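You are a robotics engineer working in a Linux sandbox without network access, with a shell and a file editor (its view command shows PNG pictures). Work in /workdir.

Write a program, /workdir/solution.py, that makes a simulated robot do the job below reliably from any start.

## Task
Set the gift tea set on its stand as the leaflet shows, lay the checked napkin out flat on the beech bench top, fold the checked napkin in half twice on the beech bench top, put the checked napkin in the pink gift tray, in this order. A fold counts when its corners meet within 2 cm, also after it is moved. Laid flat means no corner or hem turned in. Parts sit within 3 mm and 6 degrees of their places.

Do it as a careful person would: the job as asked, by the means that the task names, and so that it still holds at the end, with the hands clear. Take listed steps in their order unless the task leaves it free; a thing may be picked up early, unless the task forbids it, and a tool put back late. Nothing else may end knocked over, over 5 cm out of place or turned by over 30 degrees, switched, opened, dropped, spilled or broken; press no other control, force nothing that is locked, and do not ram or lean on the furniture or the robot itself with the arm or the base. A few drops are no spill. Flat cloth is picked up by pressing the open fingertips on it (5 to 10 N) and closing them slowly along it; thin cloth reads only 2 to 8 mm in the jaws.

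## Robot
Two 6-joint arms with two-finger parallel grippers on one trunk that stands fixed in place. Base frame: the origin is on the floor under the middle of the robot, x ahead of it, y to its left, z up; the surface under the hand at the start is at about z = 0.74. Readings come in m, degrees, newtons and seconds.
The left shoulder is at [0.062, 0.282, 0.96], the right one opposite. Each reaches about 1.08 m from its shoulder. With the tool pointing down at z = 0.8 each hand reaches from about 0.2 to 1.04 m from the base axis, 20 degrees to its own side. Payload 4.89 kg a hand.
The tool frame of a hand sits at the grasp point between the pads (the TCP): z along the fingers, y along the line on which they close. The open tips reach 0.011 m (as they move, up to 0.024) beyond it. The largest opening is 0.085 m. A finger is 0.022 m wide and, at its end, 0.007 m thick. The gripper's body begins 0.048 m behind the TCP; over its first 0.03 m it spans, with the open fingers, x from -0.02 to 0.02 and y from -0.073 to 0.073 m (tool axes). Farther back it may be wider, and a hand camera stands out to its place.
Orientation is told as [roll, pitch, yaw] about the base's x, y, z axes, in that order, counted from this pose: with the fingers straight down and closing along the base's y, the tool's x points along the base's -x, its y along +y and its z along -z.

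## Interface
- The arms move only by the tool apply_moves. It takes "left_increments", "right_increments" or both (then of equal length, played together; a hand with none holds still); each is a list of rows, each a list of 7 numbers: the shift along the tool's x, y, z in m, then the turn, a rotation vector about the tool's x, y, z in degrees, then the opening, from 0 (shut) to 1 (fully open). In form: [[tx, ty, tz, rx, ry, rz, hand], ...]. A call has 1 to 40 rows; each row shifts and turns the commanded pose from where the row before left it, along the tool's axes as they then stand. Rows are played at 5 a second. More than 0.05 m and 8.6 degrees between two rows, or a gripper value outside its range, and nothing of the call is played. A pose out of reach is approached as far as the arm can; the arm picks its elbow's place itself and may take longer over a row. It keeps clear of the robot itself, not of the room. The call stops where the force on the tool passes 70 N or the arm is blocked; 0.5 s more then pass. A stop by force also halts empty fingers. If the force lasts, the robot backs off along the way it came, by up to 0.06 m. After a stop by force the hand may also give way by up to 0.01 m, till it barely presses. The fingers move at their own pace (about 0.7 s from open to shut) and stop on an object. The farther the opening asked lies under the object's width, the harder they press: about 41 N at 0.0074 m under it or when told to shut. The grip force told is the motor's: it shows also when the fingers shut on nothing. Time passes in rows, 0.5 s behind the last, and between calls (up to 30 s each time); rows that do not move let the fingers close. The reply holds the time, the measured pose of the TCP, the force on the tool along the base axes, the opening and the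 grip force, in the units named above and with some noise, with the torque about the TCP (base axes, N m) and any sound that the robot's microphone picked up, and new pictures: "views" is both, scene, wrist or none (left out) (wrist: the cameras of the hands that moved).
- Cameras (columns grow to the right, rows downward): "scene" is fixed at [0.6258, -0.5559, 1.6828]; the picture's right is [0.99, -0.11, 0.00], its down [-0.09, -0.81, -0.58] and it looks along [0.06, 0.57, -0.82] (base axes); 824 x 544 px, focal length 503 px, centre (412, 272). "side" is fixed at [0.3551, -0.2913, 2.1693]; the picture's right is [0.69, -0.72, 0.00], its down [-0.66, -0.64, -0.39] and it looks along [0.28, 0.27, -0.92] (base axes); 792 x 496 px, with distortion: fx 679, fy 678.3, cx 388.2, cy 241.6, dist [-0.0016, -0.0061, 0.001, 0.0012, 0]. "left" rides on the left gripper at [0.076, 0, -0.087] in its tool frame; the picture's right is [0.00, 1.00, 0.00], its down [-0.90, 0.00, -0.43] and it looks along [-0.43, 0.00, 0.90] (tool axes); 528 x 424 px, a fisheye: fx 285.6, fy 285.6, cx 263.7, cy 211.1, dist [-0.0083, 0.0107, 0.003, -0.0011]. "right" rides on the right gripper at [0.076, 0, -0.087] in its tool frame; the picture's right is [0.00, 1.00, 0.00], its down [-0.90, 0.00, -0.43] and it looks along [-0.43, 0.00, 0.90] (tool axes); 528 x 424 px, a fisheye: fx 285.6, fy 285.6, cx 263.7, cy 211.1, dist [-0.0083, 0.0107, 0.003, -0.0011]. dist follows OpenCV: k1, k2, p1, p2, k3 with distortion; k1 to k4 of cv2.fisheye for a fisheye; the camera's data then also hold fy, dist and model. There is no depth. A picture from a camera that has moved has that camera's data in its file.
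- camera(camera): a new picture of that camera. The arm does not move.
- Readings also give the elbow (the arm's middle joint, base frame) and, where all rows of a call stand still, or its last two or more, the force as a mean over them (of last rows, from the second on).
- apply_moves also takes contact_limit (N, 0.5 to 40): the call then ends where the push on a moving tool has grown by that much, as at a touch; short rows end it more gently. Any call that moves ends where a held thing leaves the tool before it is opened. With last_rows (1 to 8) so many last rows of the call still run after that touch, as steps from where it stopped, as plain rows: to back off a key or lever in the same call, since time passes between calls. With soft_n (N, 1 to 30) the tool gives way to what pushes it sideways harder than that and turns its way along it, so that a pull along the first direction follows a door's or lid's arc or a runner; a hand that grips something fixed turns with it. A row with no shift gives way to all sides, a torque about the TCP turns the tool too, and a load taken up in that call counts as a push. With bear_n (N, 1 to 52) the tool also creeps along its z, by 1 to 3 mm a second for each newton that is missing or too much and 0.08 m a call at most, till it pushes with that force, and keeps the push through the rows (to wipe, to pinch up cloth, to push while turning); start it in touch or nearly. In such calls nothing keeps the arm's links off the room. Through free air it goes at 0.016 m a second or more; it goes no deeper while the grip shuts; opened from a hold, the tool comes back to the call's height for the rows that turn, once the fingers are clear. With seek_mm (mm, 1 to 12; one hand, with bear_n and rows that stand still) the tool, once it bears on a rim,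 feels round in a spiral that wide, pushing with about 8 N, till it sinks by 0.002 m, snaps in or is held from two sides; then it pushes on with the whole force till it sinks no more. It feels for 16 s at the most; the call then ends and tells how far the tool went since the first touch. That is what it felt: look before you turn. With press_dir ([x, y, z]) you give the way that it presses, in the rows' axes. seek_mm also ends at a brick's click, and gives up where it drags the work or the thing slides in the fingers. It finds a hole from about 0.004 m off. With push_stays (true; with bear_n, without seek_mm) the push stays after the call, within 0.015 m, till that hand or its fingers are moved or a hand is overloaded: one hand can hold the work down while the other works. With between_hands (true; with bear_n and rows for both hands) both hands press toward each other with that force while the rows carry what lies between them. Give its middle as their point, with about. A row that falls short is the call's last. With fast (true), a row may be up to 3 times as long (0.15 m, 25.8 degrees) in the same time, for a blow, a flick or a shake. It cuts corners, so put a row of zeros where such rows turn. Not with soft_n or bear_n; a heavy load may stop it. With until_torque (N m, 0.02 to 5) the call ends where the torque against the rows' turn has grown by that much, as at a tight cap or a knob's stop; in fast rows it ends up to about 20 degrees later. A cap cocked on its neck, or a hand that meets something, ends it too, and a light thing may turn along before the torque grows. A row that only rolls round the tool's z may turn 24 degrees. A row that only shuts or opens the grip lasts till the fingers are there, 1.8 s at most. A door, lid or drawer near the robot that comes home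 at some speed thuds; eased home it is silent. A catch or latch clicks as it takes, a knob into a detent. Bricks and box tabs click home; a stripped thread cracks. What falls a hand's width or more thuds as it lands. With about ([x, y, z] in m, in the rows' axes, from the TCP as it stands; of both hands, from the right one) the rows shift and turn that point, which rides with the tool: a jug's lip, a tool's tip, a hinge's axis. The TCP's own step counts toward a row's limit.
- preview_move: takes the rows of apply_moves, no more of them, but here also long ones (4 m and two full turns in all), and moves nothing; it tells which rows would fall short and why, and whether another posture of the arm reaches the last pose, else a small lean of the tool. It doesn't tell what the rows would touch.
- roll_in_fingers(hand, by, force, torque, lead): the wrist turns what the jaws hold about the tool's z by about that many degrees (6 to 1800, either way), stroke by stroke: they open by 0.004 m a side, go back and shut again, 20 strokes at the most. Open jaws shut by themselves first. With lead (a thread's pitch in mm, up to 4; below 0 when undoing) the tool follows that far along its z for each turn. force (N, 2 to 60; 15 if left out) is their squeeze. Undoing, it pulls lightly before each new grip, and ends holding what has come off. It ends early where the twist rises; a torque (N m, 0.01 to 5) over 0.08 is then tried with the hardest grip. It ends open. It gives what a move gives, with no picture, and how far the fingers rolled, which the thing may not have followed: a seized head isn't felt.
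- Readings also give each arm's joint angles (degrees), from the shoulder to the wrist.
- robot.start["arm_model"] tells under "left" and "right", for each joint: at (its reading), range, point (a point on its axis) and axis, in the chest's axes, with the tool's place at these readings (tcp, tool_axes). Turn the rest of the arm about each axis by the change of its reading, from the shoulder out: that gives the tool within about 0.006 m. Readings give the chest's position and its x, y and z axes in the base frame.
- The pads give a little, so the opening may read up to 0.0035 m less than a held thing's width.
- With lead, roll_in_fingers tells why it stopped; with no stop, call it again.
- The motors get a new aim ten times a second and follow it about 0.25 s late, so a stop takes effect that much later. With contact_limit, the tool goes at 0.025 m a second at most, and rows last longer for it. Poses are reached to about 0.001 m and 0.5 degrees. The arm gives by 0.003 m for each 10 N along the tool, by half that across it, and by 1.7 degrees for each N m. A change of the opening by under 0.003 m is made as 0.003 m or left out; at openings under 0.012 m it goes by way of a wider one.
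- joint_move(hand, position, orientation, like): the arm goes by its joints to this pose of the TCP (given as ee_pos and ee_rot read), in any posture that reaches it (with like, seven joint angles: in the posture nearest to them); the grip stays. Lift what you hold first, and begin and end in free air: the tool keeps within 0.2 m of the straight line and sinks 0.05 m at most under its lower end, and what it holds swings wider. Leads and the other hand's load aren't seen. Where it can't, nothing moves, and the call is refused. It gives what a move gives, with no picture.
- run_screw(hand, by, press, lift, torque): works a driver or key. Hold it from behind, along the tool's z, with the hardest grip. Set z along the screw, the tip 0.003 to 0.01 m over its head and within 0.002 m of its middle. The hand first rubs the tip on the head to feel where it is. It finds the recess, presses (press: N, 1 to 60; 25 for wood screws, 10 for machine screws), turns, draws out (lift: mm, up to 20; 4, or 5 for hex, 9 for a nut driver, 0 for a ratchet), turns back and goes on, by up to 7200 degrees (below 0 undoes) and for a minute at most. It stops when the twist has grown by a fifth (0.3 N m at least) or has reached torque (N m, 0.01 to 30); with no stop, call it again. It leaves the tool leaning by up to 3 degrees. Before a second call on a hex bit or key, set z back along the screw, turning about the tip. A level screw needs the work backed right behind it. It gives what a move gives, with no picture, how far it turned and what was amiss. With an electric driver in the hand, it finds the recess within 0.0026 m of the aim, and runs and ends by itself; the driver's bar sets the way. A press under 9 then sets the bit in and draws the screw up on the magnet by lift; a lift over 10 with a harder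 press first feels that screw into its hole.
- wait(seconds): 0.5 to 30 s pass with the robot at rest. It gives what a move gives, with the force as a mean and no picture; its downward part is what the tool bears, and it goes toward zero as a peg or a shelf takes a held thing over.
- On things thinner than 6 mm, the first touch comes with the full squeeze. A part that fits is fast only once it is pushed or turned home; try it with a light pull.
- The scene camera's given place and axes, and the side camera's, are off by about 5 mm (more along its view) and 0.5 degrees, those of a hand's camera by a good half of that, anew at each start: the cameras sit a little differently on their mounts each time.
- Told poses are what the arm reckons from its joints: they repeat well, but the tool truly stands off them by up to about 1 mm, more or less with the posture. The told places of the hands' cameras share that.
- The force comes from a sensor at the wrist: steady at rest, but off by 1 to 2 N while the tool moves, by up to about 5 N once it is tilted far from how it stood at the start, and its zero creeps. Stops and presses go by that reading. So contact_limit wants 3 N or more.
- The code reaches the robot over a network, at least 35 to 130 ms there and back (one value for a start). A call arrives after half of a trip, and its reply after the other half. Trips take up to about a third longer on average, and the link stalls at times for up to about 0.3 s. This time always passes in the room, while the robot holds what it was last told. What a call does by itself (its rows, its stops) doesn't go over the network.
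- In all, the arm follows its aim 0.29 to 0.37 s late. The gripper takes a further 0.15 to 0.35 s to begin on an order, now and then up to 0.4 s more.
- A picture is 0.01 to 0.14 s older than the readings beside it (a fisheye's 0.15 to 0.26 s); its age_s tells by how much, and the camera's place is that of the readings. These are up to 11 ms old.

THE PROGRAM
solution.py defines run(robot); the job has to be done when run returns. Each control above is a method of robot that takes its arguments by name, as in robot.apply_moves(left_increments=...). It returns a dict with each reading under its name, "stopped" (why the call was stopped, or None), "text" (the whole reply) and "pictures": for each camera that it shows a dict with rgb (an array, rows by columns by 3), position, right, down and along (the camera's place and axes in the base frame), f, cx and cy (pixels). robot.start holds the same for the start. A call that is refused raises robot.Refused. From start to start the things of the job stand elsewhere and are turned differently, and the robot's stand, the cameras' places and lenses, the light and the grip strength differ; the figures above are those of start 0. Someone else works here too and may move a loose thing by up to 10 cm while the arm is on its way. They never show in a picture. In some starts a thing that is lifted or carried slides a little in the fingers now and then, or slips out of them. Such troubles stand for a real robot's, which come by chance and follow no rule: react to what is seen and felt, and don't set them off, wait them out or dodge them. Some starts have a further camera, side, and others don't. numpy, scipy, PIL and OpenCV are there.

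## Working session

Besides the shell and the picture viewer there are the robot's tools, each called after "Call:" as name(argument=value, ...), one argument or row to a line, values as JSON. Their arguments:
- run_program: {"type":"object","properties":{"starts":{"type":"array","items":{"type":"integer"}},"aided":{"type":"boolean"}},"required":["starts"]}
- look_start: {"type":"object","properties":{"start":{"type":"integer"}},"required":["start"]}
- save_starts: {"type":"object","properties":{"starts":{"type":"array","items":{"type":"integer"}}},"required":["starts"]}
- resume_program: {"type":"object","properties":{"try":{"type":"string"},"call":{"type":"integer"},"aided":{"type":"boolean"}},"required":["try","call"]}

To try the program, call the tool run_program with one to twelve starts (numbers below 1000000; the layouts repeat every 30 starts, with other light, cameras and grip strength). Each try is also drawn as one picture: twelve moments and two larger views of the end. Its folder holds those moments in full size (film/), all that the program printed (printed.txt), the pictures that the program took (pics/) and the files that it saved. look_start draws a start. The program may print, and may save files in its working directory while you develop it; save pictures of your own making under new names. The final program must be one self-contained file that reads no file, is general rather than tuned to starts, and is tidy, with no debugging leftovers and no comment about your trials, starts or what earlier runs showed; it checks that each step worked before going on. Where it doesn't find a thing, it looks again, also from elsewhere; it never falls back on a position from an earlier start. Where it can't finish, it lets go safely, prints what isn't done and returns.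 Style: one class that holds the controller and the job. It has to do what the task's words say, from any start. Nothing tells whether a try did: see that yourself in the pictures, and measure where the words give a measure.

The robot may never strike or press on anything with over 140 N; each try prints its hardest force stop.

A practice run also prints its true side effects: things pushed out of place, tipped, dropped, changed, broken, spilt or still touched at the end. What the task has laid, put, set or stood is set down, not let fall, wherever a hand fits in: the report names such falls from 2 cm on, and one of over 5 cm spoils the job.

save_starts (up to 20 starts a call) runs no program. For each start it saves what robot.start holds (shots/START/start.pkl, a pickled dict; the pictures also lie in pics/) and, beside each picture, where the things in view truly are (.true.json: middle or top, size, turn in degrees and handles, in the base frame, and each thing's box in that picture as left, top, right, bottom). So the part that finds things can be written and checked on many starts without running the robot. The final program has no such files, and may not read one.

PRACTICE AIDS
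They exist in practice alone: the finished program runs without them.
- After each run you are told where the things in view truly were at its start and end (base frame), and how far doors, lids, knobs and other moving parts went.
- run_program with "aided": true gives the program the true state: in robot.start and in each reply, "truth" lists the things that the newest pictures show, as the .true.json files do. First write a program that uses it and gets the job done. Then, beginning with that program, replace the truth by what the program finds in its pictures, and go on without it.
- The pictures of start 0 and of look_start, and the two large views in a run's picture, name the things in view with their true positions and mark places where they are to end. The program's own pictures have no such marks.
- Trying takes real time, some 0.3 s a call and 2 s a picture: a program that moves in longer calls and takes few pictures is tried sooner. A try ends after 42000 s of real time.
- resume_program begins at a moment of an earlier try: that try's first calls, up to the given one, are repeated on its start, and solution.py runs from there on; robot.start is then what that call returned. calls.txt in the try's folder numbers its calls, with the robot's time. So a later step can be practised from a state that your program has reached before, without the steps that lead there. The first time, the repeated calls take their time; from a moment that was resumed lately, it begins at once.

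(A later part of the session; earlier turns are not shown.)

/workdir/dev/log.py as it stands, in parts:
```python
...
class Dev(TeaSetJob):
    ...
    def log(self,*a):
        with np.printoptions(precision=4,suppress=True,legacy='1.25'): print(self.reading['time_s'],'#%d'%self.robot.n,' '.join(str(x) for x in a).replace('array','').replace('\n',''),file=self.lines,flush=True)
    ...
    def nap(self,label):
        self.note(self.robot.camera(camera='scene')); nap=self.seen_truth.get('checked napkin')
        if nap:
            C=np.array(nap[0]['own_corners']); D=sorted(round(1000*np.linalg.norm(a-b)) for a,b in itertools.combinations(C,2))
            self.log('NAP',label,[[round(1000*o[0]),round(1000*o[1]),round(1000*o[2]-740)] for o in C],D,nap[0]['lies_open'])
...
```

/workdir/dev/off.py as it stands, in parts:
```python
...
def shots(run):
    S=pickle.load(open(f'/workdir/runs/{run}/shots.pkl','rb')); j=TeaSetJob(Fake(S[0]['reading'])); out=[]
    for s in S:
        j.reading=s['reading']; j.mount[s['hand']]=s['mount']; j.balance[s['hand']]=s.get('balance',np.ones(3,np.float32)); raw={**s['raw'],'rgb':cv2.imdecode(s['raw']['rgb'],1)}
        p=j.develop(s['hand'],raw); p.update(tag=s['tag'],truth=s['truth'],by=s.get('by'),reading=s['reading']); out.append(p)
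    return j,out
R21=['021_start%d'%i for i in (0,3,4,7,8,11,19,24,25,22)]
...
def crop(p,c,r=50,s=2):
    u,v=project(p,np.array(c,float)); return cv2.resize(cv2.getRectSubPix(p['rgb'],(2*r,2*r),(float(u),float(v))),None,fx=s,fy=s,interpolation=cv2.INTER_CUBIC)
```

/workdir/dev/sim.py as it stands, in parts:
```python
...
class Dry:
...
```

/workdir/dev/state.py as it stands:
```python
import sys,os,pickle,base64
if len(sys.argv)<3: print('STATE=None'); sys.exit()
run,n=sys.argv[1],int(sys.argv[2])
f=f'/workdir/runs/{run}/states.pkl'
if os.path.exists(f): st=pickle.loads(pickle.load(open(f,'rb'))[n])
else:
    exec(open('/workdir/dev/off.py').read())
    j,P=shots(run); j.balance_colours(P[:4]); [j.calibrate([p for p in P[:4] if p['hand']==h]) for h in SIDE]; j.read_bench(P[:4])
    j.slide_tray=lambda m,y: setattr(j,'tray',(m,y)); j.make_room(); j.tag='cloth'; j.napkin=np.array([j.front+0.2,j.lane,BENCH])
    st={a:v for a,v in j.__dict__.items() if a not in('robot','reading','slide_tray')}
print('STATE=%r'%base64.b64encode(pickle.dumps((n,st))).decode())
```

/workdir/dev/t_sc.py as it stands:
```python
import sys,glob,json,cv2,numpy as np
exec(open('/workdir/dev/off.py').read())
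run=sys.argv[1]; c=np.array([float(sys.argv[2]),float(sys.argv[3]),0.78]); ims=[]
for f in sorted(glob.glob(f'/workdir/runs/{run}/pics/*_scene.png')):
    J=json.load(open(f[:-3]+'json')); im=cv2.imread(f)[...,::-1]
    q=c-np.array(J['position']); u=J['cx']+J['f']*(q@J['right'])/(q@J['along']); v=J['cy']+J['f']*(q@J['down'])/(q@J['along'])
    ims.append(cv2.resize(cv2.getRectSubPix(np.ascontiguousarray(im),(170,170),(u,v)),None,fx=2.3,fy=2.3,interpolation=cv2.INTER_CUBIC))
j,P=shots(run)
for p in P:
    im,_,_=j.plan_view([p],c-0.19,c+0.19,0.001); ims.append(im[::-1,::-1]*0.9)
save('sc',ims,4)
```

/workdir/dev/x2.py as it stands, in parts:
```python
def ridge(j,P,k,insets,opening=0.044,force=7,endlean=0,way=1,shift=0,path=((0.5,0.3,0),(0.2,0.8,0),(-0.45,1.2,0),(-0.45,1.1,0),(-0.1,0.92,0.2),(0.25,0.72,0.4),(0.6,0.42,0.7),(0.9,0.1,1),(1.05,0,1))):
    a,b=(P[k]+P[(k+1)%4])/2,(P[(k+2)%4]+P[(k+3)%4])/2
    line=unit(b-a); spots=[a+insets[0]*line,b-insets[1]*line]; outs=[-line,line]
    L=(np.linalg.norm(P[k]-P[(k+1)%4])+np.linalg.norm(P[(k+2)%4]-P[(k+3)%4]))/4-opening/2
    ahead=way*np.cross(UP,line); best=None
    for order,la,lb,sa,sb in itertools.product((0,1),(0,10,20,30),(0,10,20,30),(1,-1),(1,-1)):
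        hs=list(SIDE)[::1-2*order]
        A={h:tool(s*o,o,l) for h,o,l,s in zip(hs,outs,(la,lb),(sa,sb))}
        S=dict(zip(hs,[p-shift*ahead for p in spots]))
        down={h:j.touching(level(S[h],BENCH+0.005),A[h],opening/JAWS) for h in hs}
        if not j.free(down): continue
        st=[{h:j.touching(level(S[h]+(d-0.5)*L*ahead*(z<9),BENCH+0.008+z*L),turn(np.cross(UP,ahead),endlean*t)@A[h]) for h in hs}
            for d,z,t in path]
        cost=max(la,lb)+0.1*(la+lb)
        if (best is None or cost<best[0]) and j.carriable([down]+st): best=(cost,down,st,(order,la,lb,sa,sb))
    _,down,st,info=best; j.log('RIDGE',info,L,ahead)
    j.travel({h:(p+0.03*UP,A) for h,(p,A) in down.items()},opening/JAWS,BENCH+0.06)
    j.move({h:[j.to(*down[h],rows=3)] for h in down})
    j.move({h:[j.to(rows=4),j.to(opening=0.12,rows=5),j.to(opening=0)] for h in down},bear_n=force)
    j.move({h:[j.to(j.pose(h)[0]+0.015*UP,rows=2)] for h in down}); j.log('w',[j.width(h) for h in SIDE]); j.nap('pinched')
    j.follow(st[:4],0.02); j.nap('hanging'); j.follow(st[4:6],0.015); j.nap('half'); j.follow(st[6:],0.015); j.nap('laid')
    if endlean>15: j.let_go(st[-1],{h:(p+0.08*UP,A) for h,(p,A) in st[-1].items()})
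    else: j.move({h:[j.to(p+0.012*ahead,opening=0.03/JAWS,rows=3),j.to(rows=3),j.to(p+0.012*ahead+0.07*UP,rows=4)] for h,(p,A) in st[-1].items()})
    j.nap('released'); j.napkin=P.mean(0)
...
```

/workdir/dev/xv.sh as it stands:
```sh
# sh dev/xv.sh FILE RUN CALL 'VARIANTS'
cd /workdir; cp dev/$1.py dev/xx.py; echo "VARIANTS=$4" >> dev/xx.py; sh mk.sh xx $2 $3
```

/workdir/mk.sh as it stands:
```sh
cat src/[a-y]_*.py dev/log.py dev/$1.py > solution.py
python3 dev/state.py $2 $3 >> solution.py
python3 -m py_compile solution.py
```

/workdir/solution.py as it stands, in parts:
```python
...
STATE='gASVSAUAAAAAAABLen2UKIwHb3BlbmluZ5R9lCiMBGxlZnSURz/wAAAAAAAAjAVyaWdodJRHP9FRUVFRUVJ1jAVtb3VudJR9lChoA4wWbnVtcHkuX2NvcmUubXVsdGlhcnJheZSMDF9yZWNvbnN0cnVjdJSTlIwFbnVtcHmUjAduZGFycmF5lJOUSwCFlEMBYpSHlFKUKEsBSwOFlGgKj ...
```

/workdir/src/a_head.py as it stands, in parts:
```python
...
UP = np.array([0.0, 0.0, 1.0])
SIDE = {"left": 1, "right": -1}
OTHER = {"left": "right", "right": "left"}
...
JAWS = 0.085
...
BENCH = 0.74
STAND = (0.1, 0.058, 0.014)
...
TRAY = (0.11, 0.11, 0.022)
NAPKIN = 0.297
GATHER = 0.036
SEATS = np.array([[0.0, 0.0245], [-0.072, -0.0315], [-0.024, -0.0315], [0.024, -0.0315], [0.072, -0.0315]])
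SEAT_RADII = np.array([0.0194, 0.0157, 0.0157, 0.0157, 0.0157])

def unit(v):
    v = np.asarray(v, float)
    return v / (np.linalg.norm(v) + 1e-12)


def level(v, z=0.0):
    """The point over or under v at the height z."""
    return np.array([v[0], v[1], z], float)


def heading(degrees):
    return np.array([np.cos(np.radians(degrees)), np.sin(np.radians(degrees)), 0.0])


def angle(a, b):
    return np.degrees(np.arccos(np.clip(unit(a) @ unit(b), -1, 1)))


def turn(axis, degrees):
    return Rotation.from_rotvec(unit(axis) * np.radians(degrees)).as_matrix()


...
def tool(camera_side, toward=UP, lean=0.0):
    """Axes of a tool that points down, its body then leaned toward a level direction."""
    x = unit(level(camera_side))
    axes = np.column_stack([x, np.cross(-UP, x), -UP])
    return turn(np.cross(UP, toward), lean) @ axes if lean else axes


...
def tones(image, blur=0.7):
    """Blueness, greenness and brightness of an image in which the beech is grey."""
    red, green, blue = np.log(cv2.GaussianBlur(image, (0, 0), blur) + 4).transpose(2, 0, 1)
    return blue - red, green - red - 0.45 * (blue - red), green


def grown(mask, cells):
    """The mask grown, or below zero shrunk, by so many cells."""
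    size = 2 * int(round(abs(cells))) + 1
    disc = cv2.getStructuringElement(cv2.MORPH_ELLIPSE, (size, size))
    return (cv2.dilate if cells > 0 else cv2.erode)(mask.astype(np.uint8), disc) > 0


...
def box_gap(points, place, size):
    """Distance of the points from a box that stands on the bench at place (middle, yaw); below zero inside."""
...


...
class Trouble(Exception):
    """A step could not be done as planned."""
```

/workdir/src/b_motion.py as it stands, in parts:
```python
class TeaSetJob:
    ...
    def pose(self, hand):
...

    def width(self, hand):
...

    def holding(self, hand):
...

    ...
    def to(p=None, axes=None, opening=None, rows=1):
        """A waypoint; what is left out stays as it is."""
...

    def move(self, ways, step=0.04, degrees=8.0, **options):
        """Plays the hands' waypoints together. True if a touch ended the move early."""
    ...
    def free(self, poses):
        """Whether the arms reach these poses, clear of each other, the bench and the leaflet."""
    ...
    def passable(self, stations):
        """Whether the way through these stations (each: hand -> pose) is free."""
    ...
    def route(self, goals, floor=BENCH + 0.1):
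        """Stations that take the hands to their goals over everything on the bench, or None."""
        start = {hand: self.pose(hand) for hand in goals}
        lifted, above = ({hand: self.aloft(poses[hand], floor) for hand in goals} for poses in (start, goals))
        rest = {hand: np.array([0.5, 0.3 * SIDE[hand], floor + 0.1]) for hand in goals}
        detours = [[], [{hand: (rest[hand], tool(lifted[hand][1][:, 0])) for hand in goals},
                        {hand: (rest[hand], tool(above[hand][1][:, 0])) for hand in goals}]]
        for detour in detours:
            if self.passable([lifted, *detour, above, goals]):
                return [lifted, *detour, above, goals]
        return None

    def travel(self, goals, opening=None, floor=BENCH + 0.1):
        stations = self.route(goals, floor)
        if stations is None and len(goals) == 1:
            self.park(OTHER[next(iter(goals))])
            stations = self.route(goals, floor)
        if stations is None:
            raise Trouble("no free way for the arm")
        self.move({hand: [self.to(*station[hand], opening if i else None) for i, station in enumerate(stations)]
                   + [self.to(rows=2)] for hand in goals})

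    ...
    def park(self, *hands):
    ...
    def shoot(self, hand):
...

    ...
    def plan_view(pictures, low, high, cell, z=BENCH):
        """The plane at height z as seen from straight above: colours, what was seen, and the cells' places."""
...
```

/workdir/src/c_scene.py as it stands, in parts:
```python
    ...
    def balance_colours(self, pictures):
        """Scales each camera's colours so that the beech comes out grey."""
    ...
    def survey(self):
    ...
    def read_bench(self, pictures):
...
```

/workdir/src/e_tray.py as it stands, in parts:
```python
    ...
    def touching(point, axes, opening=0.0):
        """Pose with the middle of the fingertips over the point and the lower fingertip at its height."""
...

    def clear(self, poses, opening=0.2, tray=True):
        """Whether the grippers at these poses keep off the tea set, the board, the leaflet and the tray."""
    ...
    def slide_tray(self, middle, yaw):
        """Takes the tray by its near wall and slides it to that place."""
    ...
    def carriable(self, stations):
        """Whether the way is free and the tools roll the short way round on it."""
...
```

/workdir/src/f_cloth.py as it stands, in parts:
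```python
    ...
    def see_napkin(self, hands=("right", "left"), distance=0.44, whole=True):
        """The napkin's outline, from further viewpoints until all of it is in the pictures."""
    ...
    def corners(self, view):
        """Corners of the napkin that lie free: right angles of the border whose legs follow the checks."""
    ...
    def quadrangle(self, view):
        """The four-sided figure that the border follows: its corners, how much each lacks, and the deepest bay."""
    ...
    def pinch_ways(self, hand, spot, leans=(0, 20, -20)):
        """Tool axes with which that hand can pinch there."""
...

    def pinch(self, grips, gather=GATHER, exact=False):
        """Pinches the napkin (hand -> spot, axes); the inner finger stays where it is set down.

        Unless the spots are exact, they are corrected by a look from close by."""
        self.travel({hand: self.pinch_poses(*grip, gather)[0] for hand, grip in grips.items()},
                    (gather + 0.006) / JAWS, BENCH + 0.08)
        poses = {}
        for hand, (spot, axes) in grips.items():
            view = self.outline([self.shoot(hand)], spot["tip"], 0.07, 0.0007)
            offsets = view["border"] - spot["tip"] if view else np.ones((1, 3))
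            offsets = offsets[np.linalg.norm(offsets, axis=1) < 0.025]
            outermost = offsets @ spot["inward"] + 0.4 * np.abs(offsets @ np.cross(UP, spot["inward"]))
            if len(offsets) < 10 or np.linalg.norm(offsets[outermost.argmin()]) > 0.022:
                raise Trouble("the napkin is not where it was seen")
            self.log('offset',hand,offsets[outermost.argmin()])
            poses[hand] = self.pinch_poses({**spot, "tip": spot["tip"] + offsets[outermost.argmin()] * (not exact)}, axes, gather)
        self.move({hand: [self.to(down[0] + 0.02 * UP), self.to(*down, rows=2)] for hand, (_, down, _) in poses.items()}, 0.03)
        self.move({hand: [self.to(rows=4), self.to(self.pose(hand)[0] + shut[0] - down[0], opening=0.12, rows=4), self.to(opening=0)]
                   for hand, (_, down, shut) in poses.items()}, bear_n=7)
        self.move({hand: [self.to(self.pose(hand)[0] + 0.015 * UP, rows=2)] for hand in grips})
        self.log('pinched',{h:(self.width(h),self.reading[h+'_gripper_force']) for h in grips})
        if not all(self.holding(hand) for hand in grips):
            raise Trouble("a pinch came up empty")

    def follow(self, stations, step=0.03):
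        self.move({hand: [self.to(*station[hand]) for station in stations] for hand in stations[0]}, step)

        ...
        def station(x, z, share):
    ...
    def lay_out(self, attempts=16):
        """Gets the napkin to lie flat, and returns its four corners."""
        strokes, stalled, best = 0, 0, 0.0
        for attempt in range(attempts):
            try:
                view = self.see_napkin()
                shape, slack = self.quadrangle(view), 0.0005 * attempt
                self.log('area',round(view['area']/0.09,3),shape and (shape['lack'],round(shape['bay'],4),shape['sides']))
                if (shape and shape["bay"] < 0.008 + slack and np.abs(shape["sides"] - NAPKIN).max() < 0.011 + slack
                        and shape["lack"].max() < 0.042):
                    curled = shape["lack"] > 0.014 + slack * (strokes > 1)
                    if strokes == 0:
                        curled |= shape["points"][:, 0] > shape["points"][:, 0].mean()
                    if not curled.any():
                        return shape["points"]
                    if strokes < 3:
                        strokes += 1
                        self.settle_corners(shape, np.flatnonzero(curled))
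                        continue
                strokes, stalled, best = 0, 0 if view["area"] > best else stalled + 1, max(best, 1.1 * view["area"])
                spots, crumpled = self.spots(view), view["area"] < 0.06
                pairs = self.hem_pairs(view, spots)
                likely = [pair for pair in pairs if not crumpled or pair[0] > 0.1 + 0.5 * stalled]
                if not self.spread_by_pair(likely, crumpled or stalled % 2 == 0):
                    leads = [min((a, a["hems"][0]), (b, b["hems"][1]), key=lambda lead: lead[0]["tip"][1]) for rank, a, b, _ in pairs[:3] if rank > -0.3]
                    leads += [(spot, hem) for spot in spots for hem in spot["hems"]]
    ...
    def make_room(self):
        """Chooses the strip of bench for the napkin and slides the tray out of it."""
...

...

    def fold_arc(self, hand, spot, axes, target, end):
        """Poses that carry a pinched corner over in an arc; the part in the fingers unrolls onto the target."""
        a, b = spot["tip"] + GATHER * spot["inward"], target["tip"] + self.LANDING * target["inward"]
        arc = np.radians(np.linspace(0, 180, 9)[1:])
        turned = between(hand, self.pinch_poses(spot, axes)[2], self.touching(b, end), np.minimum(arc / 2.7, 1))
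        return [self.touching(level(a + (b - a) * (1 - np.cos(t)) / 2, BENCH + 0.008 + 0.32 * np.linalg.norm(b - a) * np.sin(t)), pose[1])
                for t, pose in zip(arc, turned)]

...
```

View /workdir/v/sc.png

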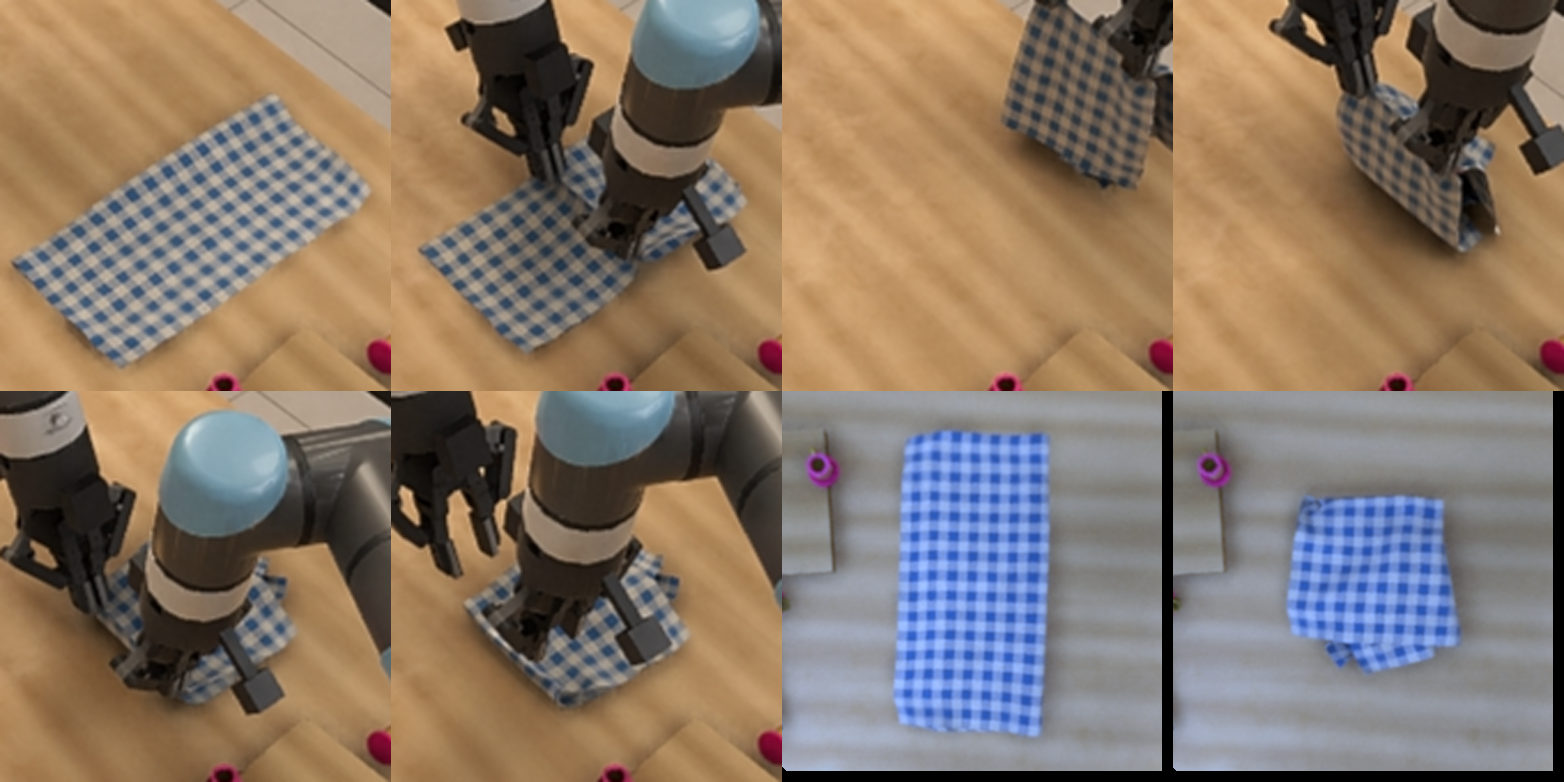

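```bash
cd /workdir && python3 - <<'E'
s=open('dev/x2.py').read()
s=s.replace("""    j.move({h:[j.to(rows=4),j.to(opening=0.12,rows=5),j.to(opening=0)] for h in down},bear_n=force)
""","""    hh=list(down)[0]
    j.move({h:[j.to(rows=4),j.to(opening=0.25,rows=5)] for h in down},bear_n=force); j.shoot(hh)
    j.move({h:[j.to(opening=0.12,rows=2),j.to(opening=0)] for h in down},bear_n=force); j.shoot(hh); j.log('w',[j.width(h) for h in SIDE])
""").replace("j.nap('pinched')","j.nap('pinched'); j.shoot(hh)").replace("j.nap('hanging');","j.nap('hanging'); j.shoot(hh); j.log('w',[j.width(h) for h in SIDE]);")
open('dev/x2.py','w').write(s)
s=open('dev/t_sc.py').read()
s=s.replace("    im,_,_=j","    if p['by'][0]!='look': ims.append(crop(p,p['tool'][0]+0.024*p['tool'][1][:,2],65,3)*1.2); continue\n    im,_,_=j")
open('dev/t_sc.py','w').write(s)
E
sh dev/xv.sh x2 028_start22 122 'dict(opening=0.07)'
```

```text
(no output)
```

Call:
resume_program(
  try="028_start22",
  call=122,
  aided=true,
)

```text
start 22: the program ran to its end; ended at 344 s after 26 calls; force stops 0; side effects: ts tray was pushed out of place; picture: runs/032_start22/film.png
truly, at the start (base frame, m): tea set stand middle [0.372, 0.241, 0.747], turned -76.0 degrees; gift teapot middle [0.591, 0.231, 0.777], turned -86.0 degrees; coiled teapot lid middle [0.597, 0.146, 0.759], turned -86.0 degrees; gift teacup middle [0.496, 0.302, 0.764], turned -134.0 degrees; gift teacup middle [0.597, 0.085, 0.764], turned 23.0 degrees; gift teacup middle [0.6, 0.3, 0.764], turned -75.0 degrees; gift teacup middle [0.467, 0.138, 0.752], turned -78.0 degrees; checked napkin middle [0.54, -0.134, 0.76], its own corners [[0.451, -0.153, 0.746], [0.564, -0.163, 0.748], [0.617, -0.162, 0.741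], [0.476, -0.044, 0.741]], 26% lying open; beech bench top top [0.68, 0.095, 0.74], turned -90.0 degrees; tray top [0.445, -0.364, 0.744], turned -109.0 degrees; board of tea things middle [0.561, 0.196, 0.746], turned -86.0 degrees; pink gift tray middle [0.445, -0.364, 0.751], turned -109.0 degrees; tea set leaflet middle [0.874, 0.099, 0.873], turned -89.0 degrees
truly, at the end (base frame, m): tea set stand middle [0.372, 0.241, 0.747], turned -76.0 degrees; gift teapot middle [0.591, 0.231, 0.777], turned -86.0 degrees; coiled teapot lid middle [0.597, 0.146, 0.759], turned -86.0 degrees; gift teacup middle [0.496, 0.302, 0.764], turned -134.0 degrees; gift teacup middle [0.597, 0.085, 0.764], turned 23.0 degrees; gift teacup middle [0.6, 0.3, 0.764], turned -75.0 degrees; gift teacup middle [0.467, 0.138, 0.752], turned -78.0 degrees; checked napkin middle [0.509, -0.062, 0.744], its own corners [[0.447, 0.004, 0.742], [0.452, 0.01, 0.743], [0.444, 0.01, 0.748], [0.443, 0.001, 0.748]], 25% lying open; beech bench top top [0.68, 0.095, 0.74], turned -90.0 degrees; tray top [0.851, -0.395, 0.744], turned -90.0 degrees; board of tea things middle [0.561, 0.196, 0.746], turned -86.0 degrees
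```

```bash
cd /workdir && grep -E "NAP|RIDGE|Trace| w " runs/032_start22/log.txt | cut -c1-300;  python3 dev/t_sc.py 032_start22 0.49 -0.06
```

```text
297.9 #125 NAP start [[628, 0, 1], [633, 5, 1], [348, 12, 4], [346, -2, 6]] [7, 14, 280, 282, 285, 287] 0.51
302.0 #126 RIDGE (0, 20, 20, 1, 1) 0.11384144535690213 [ 0.999  -0.0438  0.    ]
319.4 #132 w [0.0059, 0.0043]
321.4 #133 w [0.0033, 0.0043]
321.4 #134 NAP pinched [[600, 1, 3], [602, 5, 3], [383, 14, 4], [379, 0, 7]] [4, 15, 217, 219, 221, 223] 0.4
324.9 #137 NAP hanging [[389, 5, 21], [390, 12, 21], [376, 10, 22], [374, 3, 21]] [7, 7, 14, 14, 15, 18] 0.07
324.9 #138 w [0.0033, 0.0043]
327.5 #140 NAP half [[422, 6, 1], [430, 12, 3], [411, 15, 1], [414, 5, 1]] [8, 10, 10, 14, 18, 19] 0.12
330.4 #142 NAP laid [[443, 6, 2], [449, 13, 3], [440, 13, 8], [440, 4, 8]] [7, 9, 9, 10, 10, 14] 0.22
333.4 #144 NAP released [[447, 4, 2], [452, 10, 3], [444, 10, 8], [443, 1, 8]] [8, 8, 9, 9, 9, 14] 0.25
```

View /workdir/v/sc.png

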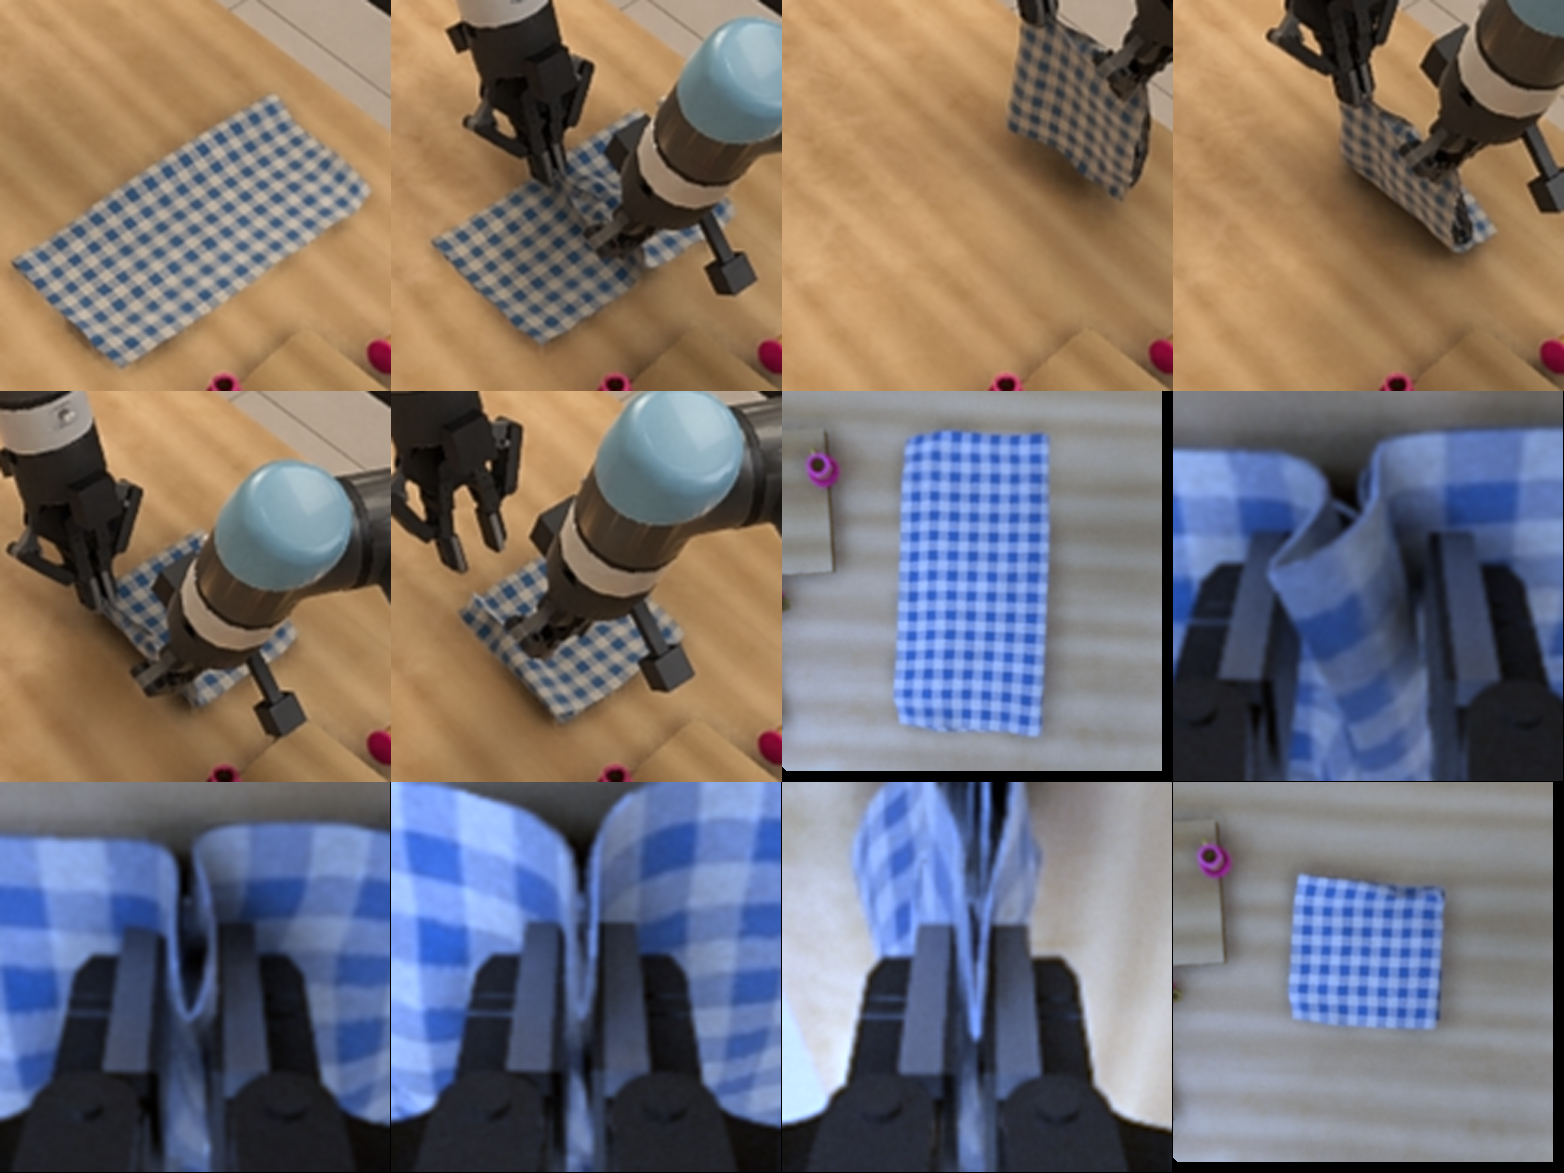

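```bash
cd /workdir && cat dev/sim.py dev/t_fold4.py dev/t_load.py truth.py
```

```text
# kinematic dry run: a robot that only moves, and shows the saved pictures of a run
exec(open('dev/off.py').read())
class Dry:
    class Refused(Exception): pass
    def __init__(s,reading): s.start=dict(reading); s.r=dict(reading); s.r['stopped']=None; s.r['text']=''
    def camera(s,camera): return {'pictures':{camera:None}}
    def apply_moves(s,**k):
        for h in SIDE:
            if h+'_increments' in k:
                p=np.array(s.r[h+'_ee_pos']); A=Rotation.from_euler('xyz',s.r[h+'_ee_rot'],degrees=True).as_matrix()@np.diag([-1.,1,-1])
                for row in k[h+'_increments']:
                    assert np.linalg.norm(row[:3])<=0.05 and np.linalg.norm(row[3:6])<=8.6
                    p=p+A@row[:3]; A=A@Rotation.from_rotvec(row[3:6],degrees=True).as_matrix()
                    if not arm(h,p,A): print('UNREACH',h,p)
                s.r[h+'_ee_pos']=p; s.r[h+'_ee_rot']=Rotation.from_matrix(A@np.diag([-1.,1,-1])).as_euler('xyz',degrees=True); s.r[h+'_opening']=max(0.002,row[6]*0.085)
        return dict(s.r)
exec(open('dev/off.py').read())
from multiprocessing import Pool
j,P=shots(R21[0]); j.balance_colours(P[:4]); j.read_bench(P[:4]); j.leaflet=None
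far=(np.array([3,3,BENCH]),0.); j.stand=j.board=j.tray=far
def f(a):
    x,l,name=a
    def rect(x0,x1,y0,y1): return np.array([[x+u,l+v,BENCH] for u,v in ((x0,y1),(x0,y0),(x1,y0),(x1,y1))])
    W=.297;H=.148;Q=rect(0,W,-H,H)
    r,e={'N':(Q,0),'R':(Q,1),'L':(Q,3),'F':(Q,2),'N>R':(rect(H,W,-H,H),1),'N>L':(rect(H,W,-H,H),3),'F>R':(rect(0,H,-H,H),1),'F>L':(rect(0,H,-H,H),3),'R>N':(rect(0,W,0,H),0),'R>F':(rect(0,W,0,H),2),'L>N':(rect(0,W,-H,0),0),'L>F':(rect(0,W,-H,0),2)}[name]
    p=j.plan_fold(r,e); return '%4s'%(round(p[0]) if p else '-')
X=(0.33,0.38,0.43,0.49); L=(0.0,-0.06,-0.12,-0.18)
with Pool(2) as pool:
  for names in (('N','N>L','N>R','F','F>L','F>R'),('R','R>N','R>F','L','L>N','L>F')):
    print('x    ',' | '.join('%-16s'%n for n in names)); print('     ',' | '.join([''.join('%4d'%round(100*l) for l in L)]*6))
    for x in X: print('%.2f '%x,' | '.join(''.join(pool.map(f,[(x,l,n) for l in L])) for n in names))
exec(open('dev/sim.py').read())
j,P=shots(R21[0]); j.balance_colours(P[:4]); j.read_bench(P[:4]); j.leaflet=None
far=(np.array([3,3,BENCH]),0.); j.stand=j.board=far; j.log=lambda *a:None
j.robot=Dry(P[0]['reading']); j.reading=j.robot.start; j.park('left','right')
j.slide_tray=lambda m,y: setattr(j,'tray',(m,y)); j.pinch=lambda g: None; j.follow=lambda s,st: None; j.go=lambda *a,**k:None
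for front,right in ((0.29,-0.53),(0.29,-0.33),(0.44,-0.53),(0.44,-0.33)):
  for home in ((0.15,0.14,5),(0.2,0.26,-25)):
    row=[]
    for q,(x0,y0,spines) in dict(farleft=(0.18,0,(0,1)),farright=(0.18,-0.148,(0,3))).items():
      for spine in spines:
        j.front,j.right_edge=front,right; lane=min(0,right+0.37)
        j.tray_home=(np.array([front+home[0],right+home[1],BENCH]),home[2]); j.tray=(np.array([front+0.565,right+0.135,BENCH]),0.)
        R=np.array([[front+x0+u,lane+y0+v,BENCH] for u,v in ((0,.148),(0,0),(.148,0),(.148,.148))])
        j.fetch_tray(R)
        try: j.load_tray(R,spine); ok='ok'
        except Trouble as t: ok='NO'
        row.append('%s%d %s %s'%(q,spine,(j.tray[0]-j.tray_home[0])[:2].round(2),ok))
    print(front,right,home,row)
import json,glob
def things(i):
    out=[]
    for f in sorted(glob.glob(f'/workdir/shots/{i}/pics/*.true.json')):
        for t in json.load(open(f))['things']:
            t=dict(t); t.pop('box',None)
            if t not in out: out.append(t)
    return out
```

```bash
cd /workdir && cp src/f_cloth.py dev/f_cloth_arcfold.txt && python3 - <<'E'
s=open('src/f_cloth.py').read()
i=s.index("    def fold_arc(")
s=s[:i]+'''    def drape(self, grips, inward, length, goal, ahead, run=1.0):
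        """Stations that lift the cloth by these pinches (hand -> point, axes) till it hangs, and draw it down to the goal.

        The cloth reaches by length from the pinches, now in the direction inward, in the end against ahead."""
        middle = np.mean([point for point, _ in grips.values()], 0)
        twist = turn(UP, bearing_of(-ahead) - bearing_of(inward))
        steps = [(middle + d * length * inward, z, np.eye(3)) for d, z in ((0, 0.3), (0.3, 0.8), (0.8, 1.5))]
        steps += [(goal - run * d * length * ahead, z, twist)
                  for d, z in ((1.5, 1.5), (1.5, 1.1), (1.15, 0.92), (0.8, 0.72), (0.45, 0.42), (0.15, 0.1), (0, 0))]
        return [{hand: self.touching(level(place + turned @ (point - middle), BENCH + 0.008 + z * length), turned @ axes)
                 for hand, (point, axes) in grips.items()} for place, z, turned in steps]

    def leave(self, station, ahead):
        """Opens the hands that have laid the cloth down, with the rear fingers staying, and lifts them off it."""
        self.move({hand: [self.to(p + 0.012 * ahead, opening=0.03 / JAWS, rows=3), self.to(rows=3),
                          self.to(p + 0.012 * ahead + 0.07 * UP, rows=4)] for hand, (p, _) in station.items()})

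    def plan_fold(self, points, edges, insets):
        """Poses astride a line across the napkin from the middle of one of these edges, the stations that
        lift it by that line and lay it down doubled, and the way the fold then faces; or None."""
        options, centre = [], np.array([self.front + 0.21, self.lane - 0.01, BENCH])
        for edge, way, hands in itertools.product(edges, (1, -1), (("left", "right"), ("right", "left"))):
            a, b, c, d = np.roll(points, -edge, 0)
            line = unit(c + d - a - b)
            spots = ((a + b) / 2 + insets[0] * line, (c + d) / 2 - insets[1] * line)
            length = (np.linalg.norm(b - a) + np.linalg.norm(d - c)) / 4 - RIDGE / 2
            inward = way * np.cross(UP, line)
            square = 90 * np.round(bearing_of(-inward) / 90)
            for leans, sides in itertools.product(itertools.product((0, 12, 22, 30), repeat=2), itertools.product((1, -1), repeat=2)):
                grips = {hand: (spot, tool(side * out, out, lean))
                         for hand, spot, out, lean, side in zip(hands, spots, (-line, line), leans, sides)}
                cost = max(leans) + 0.3 * sum(leans) + 25 * abs(line[1]) * (len(edges) > 1) + 3 * np.sign(inward @ [1, -1, 0])
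                options += [(cost + 40 * bool(quarter), grips, inward, length, heading(square + quarter)) for quarter in (0, 90, -90)]
        for _, grips, inward, length, ahead in sorted(options, key=lambda option: option[0]):
            down = {hand: self.touching(level(spot, BENCH + 0.005), axes, RIDGE / JAWS) for hand, (spot, axes) in grips.items()}
            if self.free(down) and self.clear(down, RIDGE / JAWS):
                stations = self.drape(grips, inward, length, centre + (length - RIDGE / 2) / 2 * ahead, ahead)
                if all(map(self.clear, stations)) and self.carriable([down, *stations]):
                    return down, stations, ahead
        return None

    def lies_at(self, points, pictures):
        """Whether the pictures show the napkin still lying between these corners."""
        image, seen, places = self.plan_view(pictures, points.min(0) - 0.04, points.max(0) + 0.04, 0.002)
        blue, green, _ = tones(image)
        outside = np.max([(places - a) @ unit(np.cross(b - a, UP)) for a, b in zip(points, np.roll(points, -1, 0))], 0)
        on_bench = seen & (places[..., 0] > self.front) & (box_gap(places, self.stand, STAND) > 0.02)
        wrong = np.where((blue > 0.27) & (green > -0.15), (outside > 0.008) & (outside < 0.03), outside < -0.008)
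        self.log('wrong',(wrong & on_bench).sum())
        return grown(wrong & on_bench, -1).sum() < 100

    def see_folded(self, spine, sides):
        """The corners of the folded napkin, those of the edge that faces spine first; checks its shape and side lengths."""
        shape = self.quadrangle(self.see_napkin())
        self.log('folded',shape)
        if shape:
            first = np.argmax((shape["points"] + np.roll(shape["points"], -1, 0)) @ spine)
            errors = np.roll(shape["sides"], -first) - np.tile(sides, 2)
            if np.abs(errors).max() < 0.012 and shape["bay"] < 0.009 and shape["lack"].max() < 0.02:
                return np.roll(shape["points"], -first, 0)
        raise Trouble("the napkin's edges do not meet")

    def fold(self, points, first):
        """Folds the napkin in half: pinches a ridge across its middle, lifts it by that and lays it down doubled."""
        plan = self.plan_fold(points, *(((0, 1), (0.02, 0.02)) if first else ((0,), (0.02, 0.028))))
        if plan is None:
            raise Trouble("the arms do not reach for the fold")
        down, stations, ahead = plan
        self.travel({hand: (p + 0.07 * UP, axes) for hand, (p, axes) in down.items()}, RIDGE / JAWS, BENCH + 0.07)
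        if not self.lies_at(points, [self.shoot(hand) for hand in SIDE]):
            raise Trouble("the napkin is not where it was seen")
        self.move({hand: [self.to(p + 0.02 * UP), self.to(p, rows=2)] for hand, (p, _) in down.items()}, 0.03)
        self.gather({hand: np.zeros(3) for hand in SIDE}, 7)
        self.follow(stations[:5], 0.02)
        self.follow(stations[5:], 0.015)
        self.leave(stations[-1], ahead)
        self.nap('released')
        self.napkin = np.mean([p for p, _ in stations[-1].values()], 0)
        return self.see_folded(ahead, (NAPKIN if first else NAPKIN / 2, NAPKIN / 2))

    def fetch_tray(self, points):
        """Slides the tray as near to its own place as the napkin with these corners lets it."""
        border = np.linspace(points, np.roll(points, 1, 0), 12).reshape(-1, 3)
        aside = np.array([self.tray_home[0][0], self.right_edge + 0.125, BENCH])
        middles = np.vstack([np.linspace(self.tray_home[0], aside, 6)[1:], np.linspace(aside, self.tray[0], 20)])
        for place in [self.tray_home] + [(middle, 0.0) for middle in middles]:
            way = zip(np.linspace(self.tray[0], place[0], 15), np.linspace(self.tray[1], place[1], 15))
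            if all(box_gap(border, station, TRAY).min() > 0.03 for station in way):
                self.slide_tray(*place)
                break

    def load_tray(self, points):
        """Lifts the folded napkin by the middle of its first edge and lays it into the tray, open edge first."""
        middle, inward = (points[0] + points[1]) / 2, unit(np.cross(UP, points[1] - points[0]))
        depth = 2 * (points.mean(0) - middle) @ inward
        spot, plans = {"tip": middle, "inward": inward}, []
        self.park("left")
        for axes, quarter in itertools.product(self.pinch_ways("right", spot, (0,)), range(4)):
            ahead = heading(self.tray[1] + 90 * quarter)
            stations = self.drape({"right": (middle + GATHER * inward, axes)}, inward, depth - GATHER,
                                  self.tray[0] + (depth / 2 - GATHER + 0.006) * ahead, ahead, 0.88)
            if self.carriable(stations):
                plans.append((angle(inward, -ahead), axes, ahead, stations))
        if not plans:
            raise Trouble("the arm does not reach from the napkin to the tray")
        _, axes, ahead, stations = min(plans, key=lambda plan: plan[0])
        self.pinch({"right": (spot, axes)})
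        self.follow(stations[:5], 0.02)
        self.follow(stations[5:], 0.015)
        self.leave(stations[-1], ahead)
        self.napkin = self.tray[0]
        return ahead
'''
old=s[s.index("        self.move({hand: [self.to(rows=4), self.to(self.pose(hand)[0] + shut[0]"):s.index("    def follow(")]
s=s.replace(old,'''        self.gather({hand: shut[0] - down[0] for hand, (_, down, shut) in poses.items()}, 4)

    def gather(self, shifts, rows):
        """Presses the open fingertips on the cloth and closes them along it, while each hand moves by its shift."""
        self.move({hand: [self.to(rows=4), self.to(self.pose(hand)[0] + shift, opening=0.12, rows=rows), self.to(opening=0)]
                   for hand, shift in shifts.items()}, bear_n=7)
        self.move({hand: [self.to(self.pose(hand)[0] + 0.015 * UP, rows=2)] for hand in shifts})
        self.log('pinched',{h:self.width(h) for h in shifts})
        if not all(self.holding(hand) for hand in shifts):
            raise Trouble("a pinch came up empty")

''')
# settle only while it helps
s=s.replace('''        strokes, stalled, best = 0, 0, 0.0
''','''        strokes, stalled, best, lack = 0, 0, 0.0, 1.0
''').replace('''                    if strokes < 3:
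                        strokes += 1
''','''                    if strokes == 0 or strokes < 3 and shape["lack"].max() < max(0.022, lack - 0.005):
                        strokes, lack = strokes + 1, shape["lack"].max()
''')
open('src/f_cloth.py','w').write(s)
s=open('src/a_head.py').read()
s=s.replace("GATHER = 0.036\n","GATHER = 0.036\nRIDGE = 0.07\n").replace('''def angle(a, b):''','''def bearing_of(v):
    return np.degrees(np.arctan2(v[1], v[0]))


def angle(a, b):''')
open('src/a_head.py','w').write(s)
s=open('src/b_motion.py').read()
old=s[s.index("        detours = [[], [{hand: (rest[hand]"):s.index("        if stations is None:\n            raise")]
s=s.replace(old,'''        resting = [{hand: (rest[hand], tool(poses[hand][1][:, 0])) for hand in goals} for poses in (lifted, above)]
        for start, first in itertools.product(([lifted], [lifted, *resting]), (None, *goals)[:2 * len(goals) - 1]):
            stations = start + ([{**start[-1], first: above[first]}] if first else []) + [above, goals]
            if self.passable(stations):
                return stations
        return None

    def travel(self, goals, opening=None, floor=BENCH + 0.1):
        stations = self.route(goals, floor)
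        if stations is None:
            self.park(*(OTHER[hand] for hand in goals))
            stations = self.route(goals, floor)
''')
open('src/b_motion.py','w').write(s)
E
cat > dev/t_ridge.py <<'E'
exec(open('dev/sim.py').read())
import time
from multiprocessing import Pool
j,P=shots(R21[0]); j.balance_colours(P[:4]); j.read_bench(P[:4]); j.leaflet=None
far=(np.array([3,3,BENCH]),0.); j.stand=j.board=far; j.log=lambda *a:None
j.slide_tray=lambda m,y: setattr(j,'tray',(m,y)); j.pinch=lambda g: None
def rect(c,spine,a,b): s=np.cross(UP,spine); return np.array([c+spine*b/2-s*a/2,c+spine*b/2+s*a/2,c-spine*b/2+s*a/2,c-spine*b/2-s*a/2])
def f(a):
    front,right,lane,yaw=a; j.robot=Dry(P[0]['reading']); j.reading=j.robot.start; j.park('left','right'); out=[]
    j.front,j.right_edge,j.lane=front,right,lane; j.tray_home=(np.array([front+0.18,right+0.15,BENCH]),15); j.tray=(np.array([front+0.565,right+0.135,BENCH]),0.)
    c=np.array([front+0.2,lane,BENCH]); R=rect(c,heading(yaw),.297,.297)
    try:
        for first in (1,0):
            t=time.time(); down,st,ahead=j.plan_fold(R,*(((0,1),(0.02,0.02)) if first else ((0,),(0.02,0.028))))
            out.append('ahead %4.0f L%s leans %s %.1fs'%(bearing_of(ahead),(down['left'][0]-down['right'][0])[:2].round(2),[round(angle(down[h][1][:,2],-UP)) for h in SIDE],time.time()-t))
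            j.travel({h:(p+0.07*UP,A) for h,(p,A) in down.items()},0.8,BENCH+0.07); j.follow(st); j.leave(st[-1],ahead)
            R=rect(np.array([front+0.21,lane-0.01,BENCH]),ahead,.297 if first else .148,.148)
        j.fetch_tray(R); out.append(str((j.tray[0]-j.tray_home[0])[:2].round(2))); j.load_tray(R); out.append('ok')
    except Exception as e: out.append(repr(e)[:60])
    return '%s %s'%(a,' | '.join(out))
with Pool(2) as pool:
    for l in pool.map(f,[(fr,r,l,y) for fr in (0.29,0.37,0.44) for r,l in ((-0.53,-0.18),(-0.45,-0.08),(-0.33,0.0)) for y in (5,-25)]): print(l)
E
python3 dev/t_ridge.py
```

```text
(0.29, -0.53, -0.18, 5) ahead  -90 L[0.26 0.02] leans [0, 0] 0.1s | ahead    0 L[0.   0.11] leans [22, 12] 0.1s | [ 0.24 -0.02] | ok
(0.29, -0.53, -0.18, -25) ahead  -90 L[ 0.23 -0.11] leans [0, 0] 0.1s | ahead    0 L[0.   0.11] leans [22, 12] 0.1s | [ 0.24 -0.02] | ok
(0.29, -0.45, -0.08, 5) ahead  -90 L[0.26 0.02] leans [0, 0] 0.1s | ahead    0 L[0.   0.11] leans [22, 12] 0.1s | [ 0.   -0.01] | ok
(0.29, -0.45, -0.08, -25) ahead  -90 L[ 0.23 -0.11] leans [0, 0] 0.1s | ahead    0 L[0.   0.11] leans [22, 12] 0.1s | [ 0.   -0.01] | ok
(0.29, -0.33, 0.0, 5) ahead  -90 L[0.26 0.02] leans [0, 0] 0.1s | ahead    0 L[0.   0.11] leans [22, 12] 0.1s | [ 0.26 -0.02] | ok
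(0.29, -0.33, 0.0, -25) ahead  -90 L[ 0.23 -0.11] leans [0, 0] 0.1s | ahead    0 L[0.   0.11] leans [22, 12] 0.1s | [ 0.26 -0.02] | ok
(0.37, -0.53, -0.18, 5) ahead  -90 L[-0.26 -0.02] leans [0, 0] 0.1s | ahead    0 L[0.   0.11] leans [22, 12] 0.1s | [ 0.24 -0.02] | ok
(0.37, -0.53, -0.18, -25) ahead  -90 L[-0.23  0.11] leans [0, 0] 0.2s | ahead    0 L[0.   0.11] leans [22, 12] 0.1s | [ 0.24 -0.02] | ok
(0.37, -0.45, -0.08, 5) ahead  -90 L[0.26 0.02] leans [0, 0] 0.1s | ahead    0 L[0.   0.11] leans [22, 12] 0.1s | [ 0.   -0.01] | ok
(0.37, -0.45, -0.08, -25) ahead  -90 L[ 0.23 -0.11] leans [0, 0] 0.1s | ahead    0 L[0.   0.11] leans [22, 12] 0.1s | [ 0.   -0.01] | ok
(0.37, -0.33, 0.0, 5) ahead  -90 L[0.26 0.02] leans [0, 0] 0.1s | ahead    0 L[0.   0.11] leans [22, 12] 0.1s | [ 0.26 -0.02] | ok
(0.37, -0.33, 0.0, -25) ahead  -90 L[ 0.23 -0.11] leans [0, 0] 0.1s | ahead    0 L[0.   0.11] leans [22, 12] 0.1s | [ 0.26 -0.02] | ok
(0.44, -0.53, -0.18, 5) ahead  -90 L[-0.26 -0.02] leans [0, 0] 0.1s | ahead    0 L[0.   0.11] leans [22, 12] 0.1s | [ 0.24 -0.02] | ok
(0.44, -0.53, -0.18, -25) ahead  -90 L[-0.23  0.11] leans [0, 0] 0.1s | ahead    0 L[0.   0.11] leans [22, 12] 0.1s | [ 0.24 -0.02] | ok
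(0.44, -0.45, -0.08, 5) ahead  -90 L[0.26 0.02] leans [0, 0] 0.1s | ahead    0 L[0.   0.11] leans [22, 12] 0.1s | [ 0.   -0.01] | ok
(0.44, -0.45, -0.08, -25) ahead  -90 L[ 0.23 -0.11] leans [0, 0] 0.1s | ahead    0 L[0.   0.11] leans [22, 12] 0.1s | [ 0.   -0.01] | ok
(0.44, -0.33, 0.0, 5) ahead  -90 L[0.26 0.02] leans [0, 0] 0.1s | ahead    0 L[0.   0.11] leans [22, 12] 0.1s | [ 0.26 -0.02] | ok
(0.44, -0.33, 0.0, -25) ahead   90 L[-0.23  0.11] leans [0, 0] 0.2s | ahead    0 L[0.   0.11] leans [12, 22] 0.1s | [ 0.26 -0.02] | ok
```

```bash
cd /workdir && cat > dev/m4.py <<'E'
def main(j):
    if not STATE: j.survey(); j.park('left'); j.make_room()
    j.tag='cloth'
    P=j.lay_out(10); j.log('flat',P); j.nap('flat')
    P=j.fold(P,True); P=j.fold(P,False)
    j.fetch_tray(P); j.log('tray',j.tray,j.tray_home)
    a=j.load_tray(P); j.nap('loaded'); j.see_folded(a,(NAPKIN/2,NAPKIN/2))
    j.slide_tray(*j.tray_home); j.park('left','right'); j.nap('end')
E
cat > dev/m5.py <<'E'
def main(j):
    j.tag='cloth'; P=j.see_folded(heading(-90),(NAPKIN,NAPKIN/2)); P=j.fold(P,False)
    j.fetch_tray(P); j.log('tray',j.tray,j.tray_home)
    a=j.load_tray(P); j.nap('loaded'); j.see_folded(a,(NAPKIN/2,NAPKIN/2))
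    j.slide_tray(*j.tray_home); j.park('left','right'); j.nap('end')
E
sh mk.sh m5 028_start22 122
```

```text
(no output)
```

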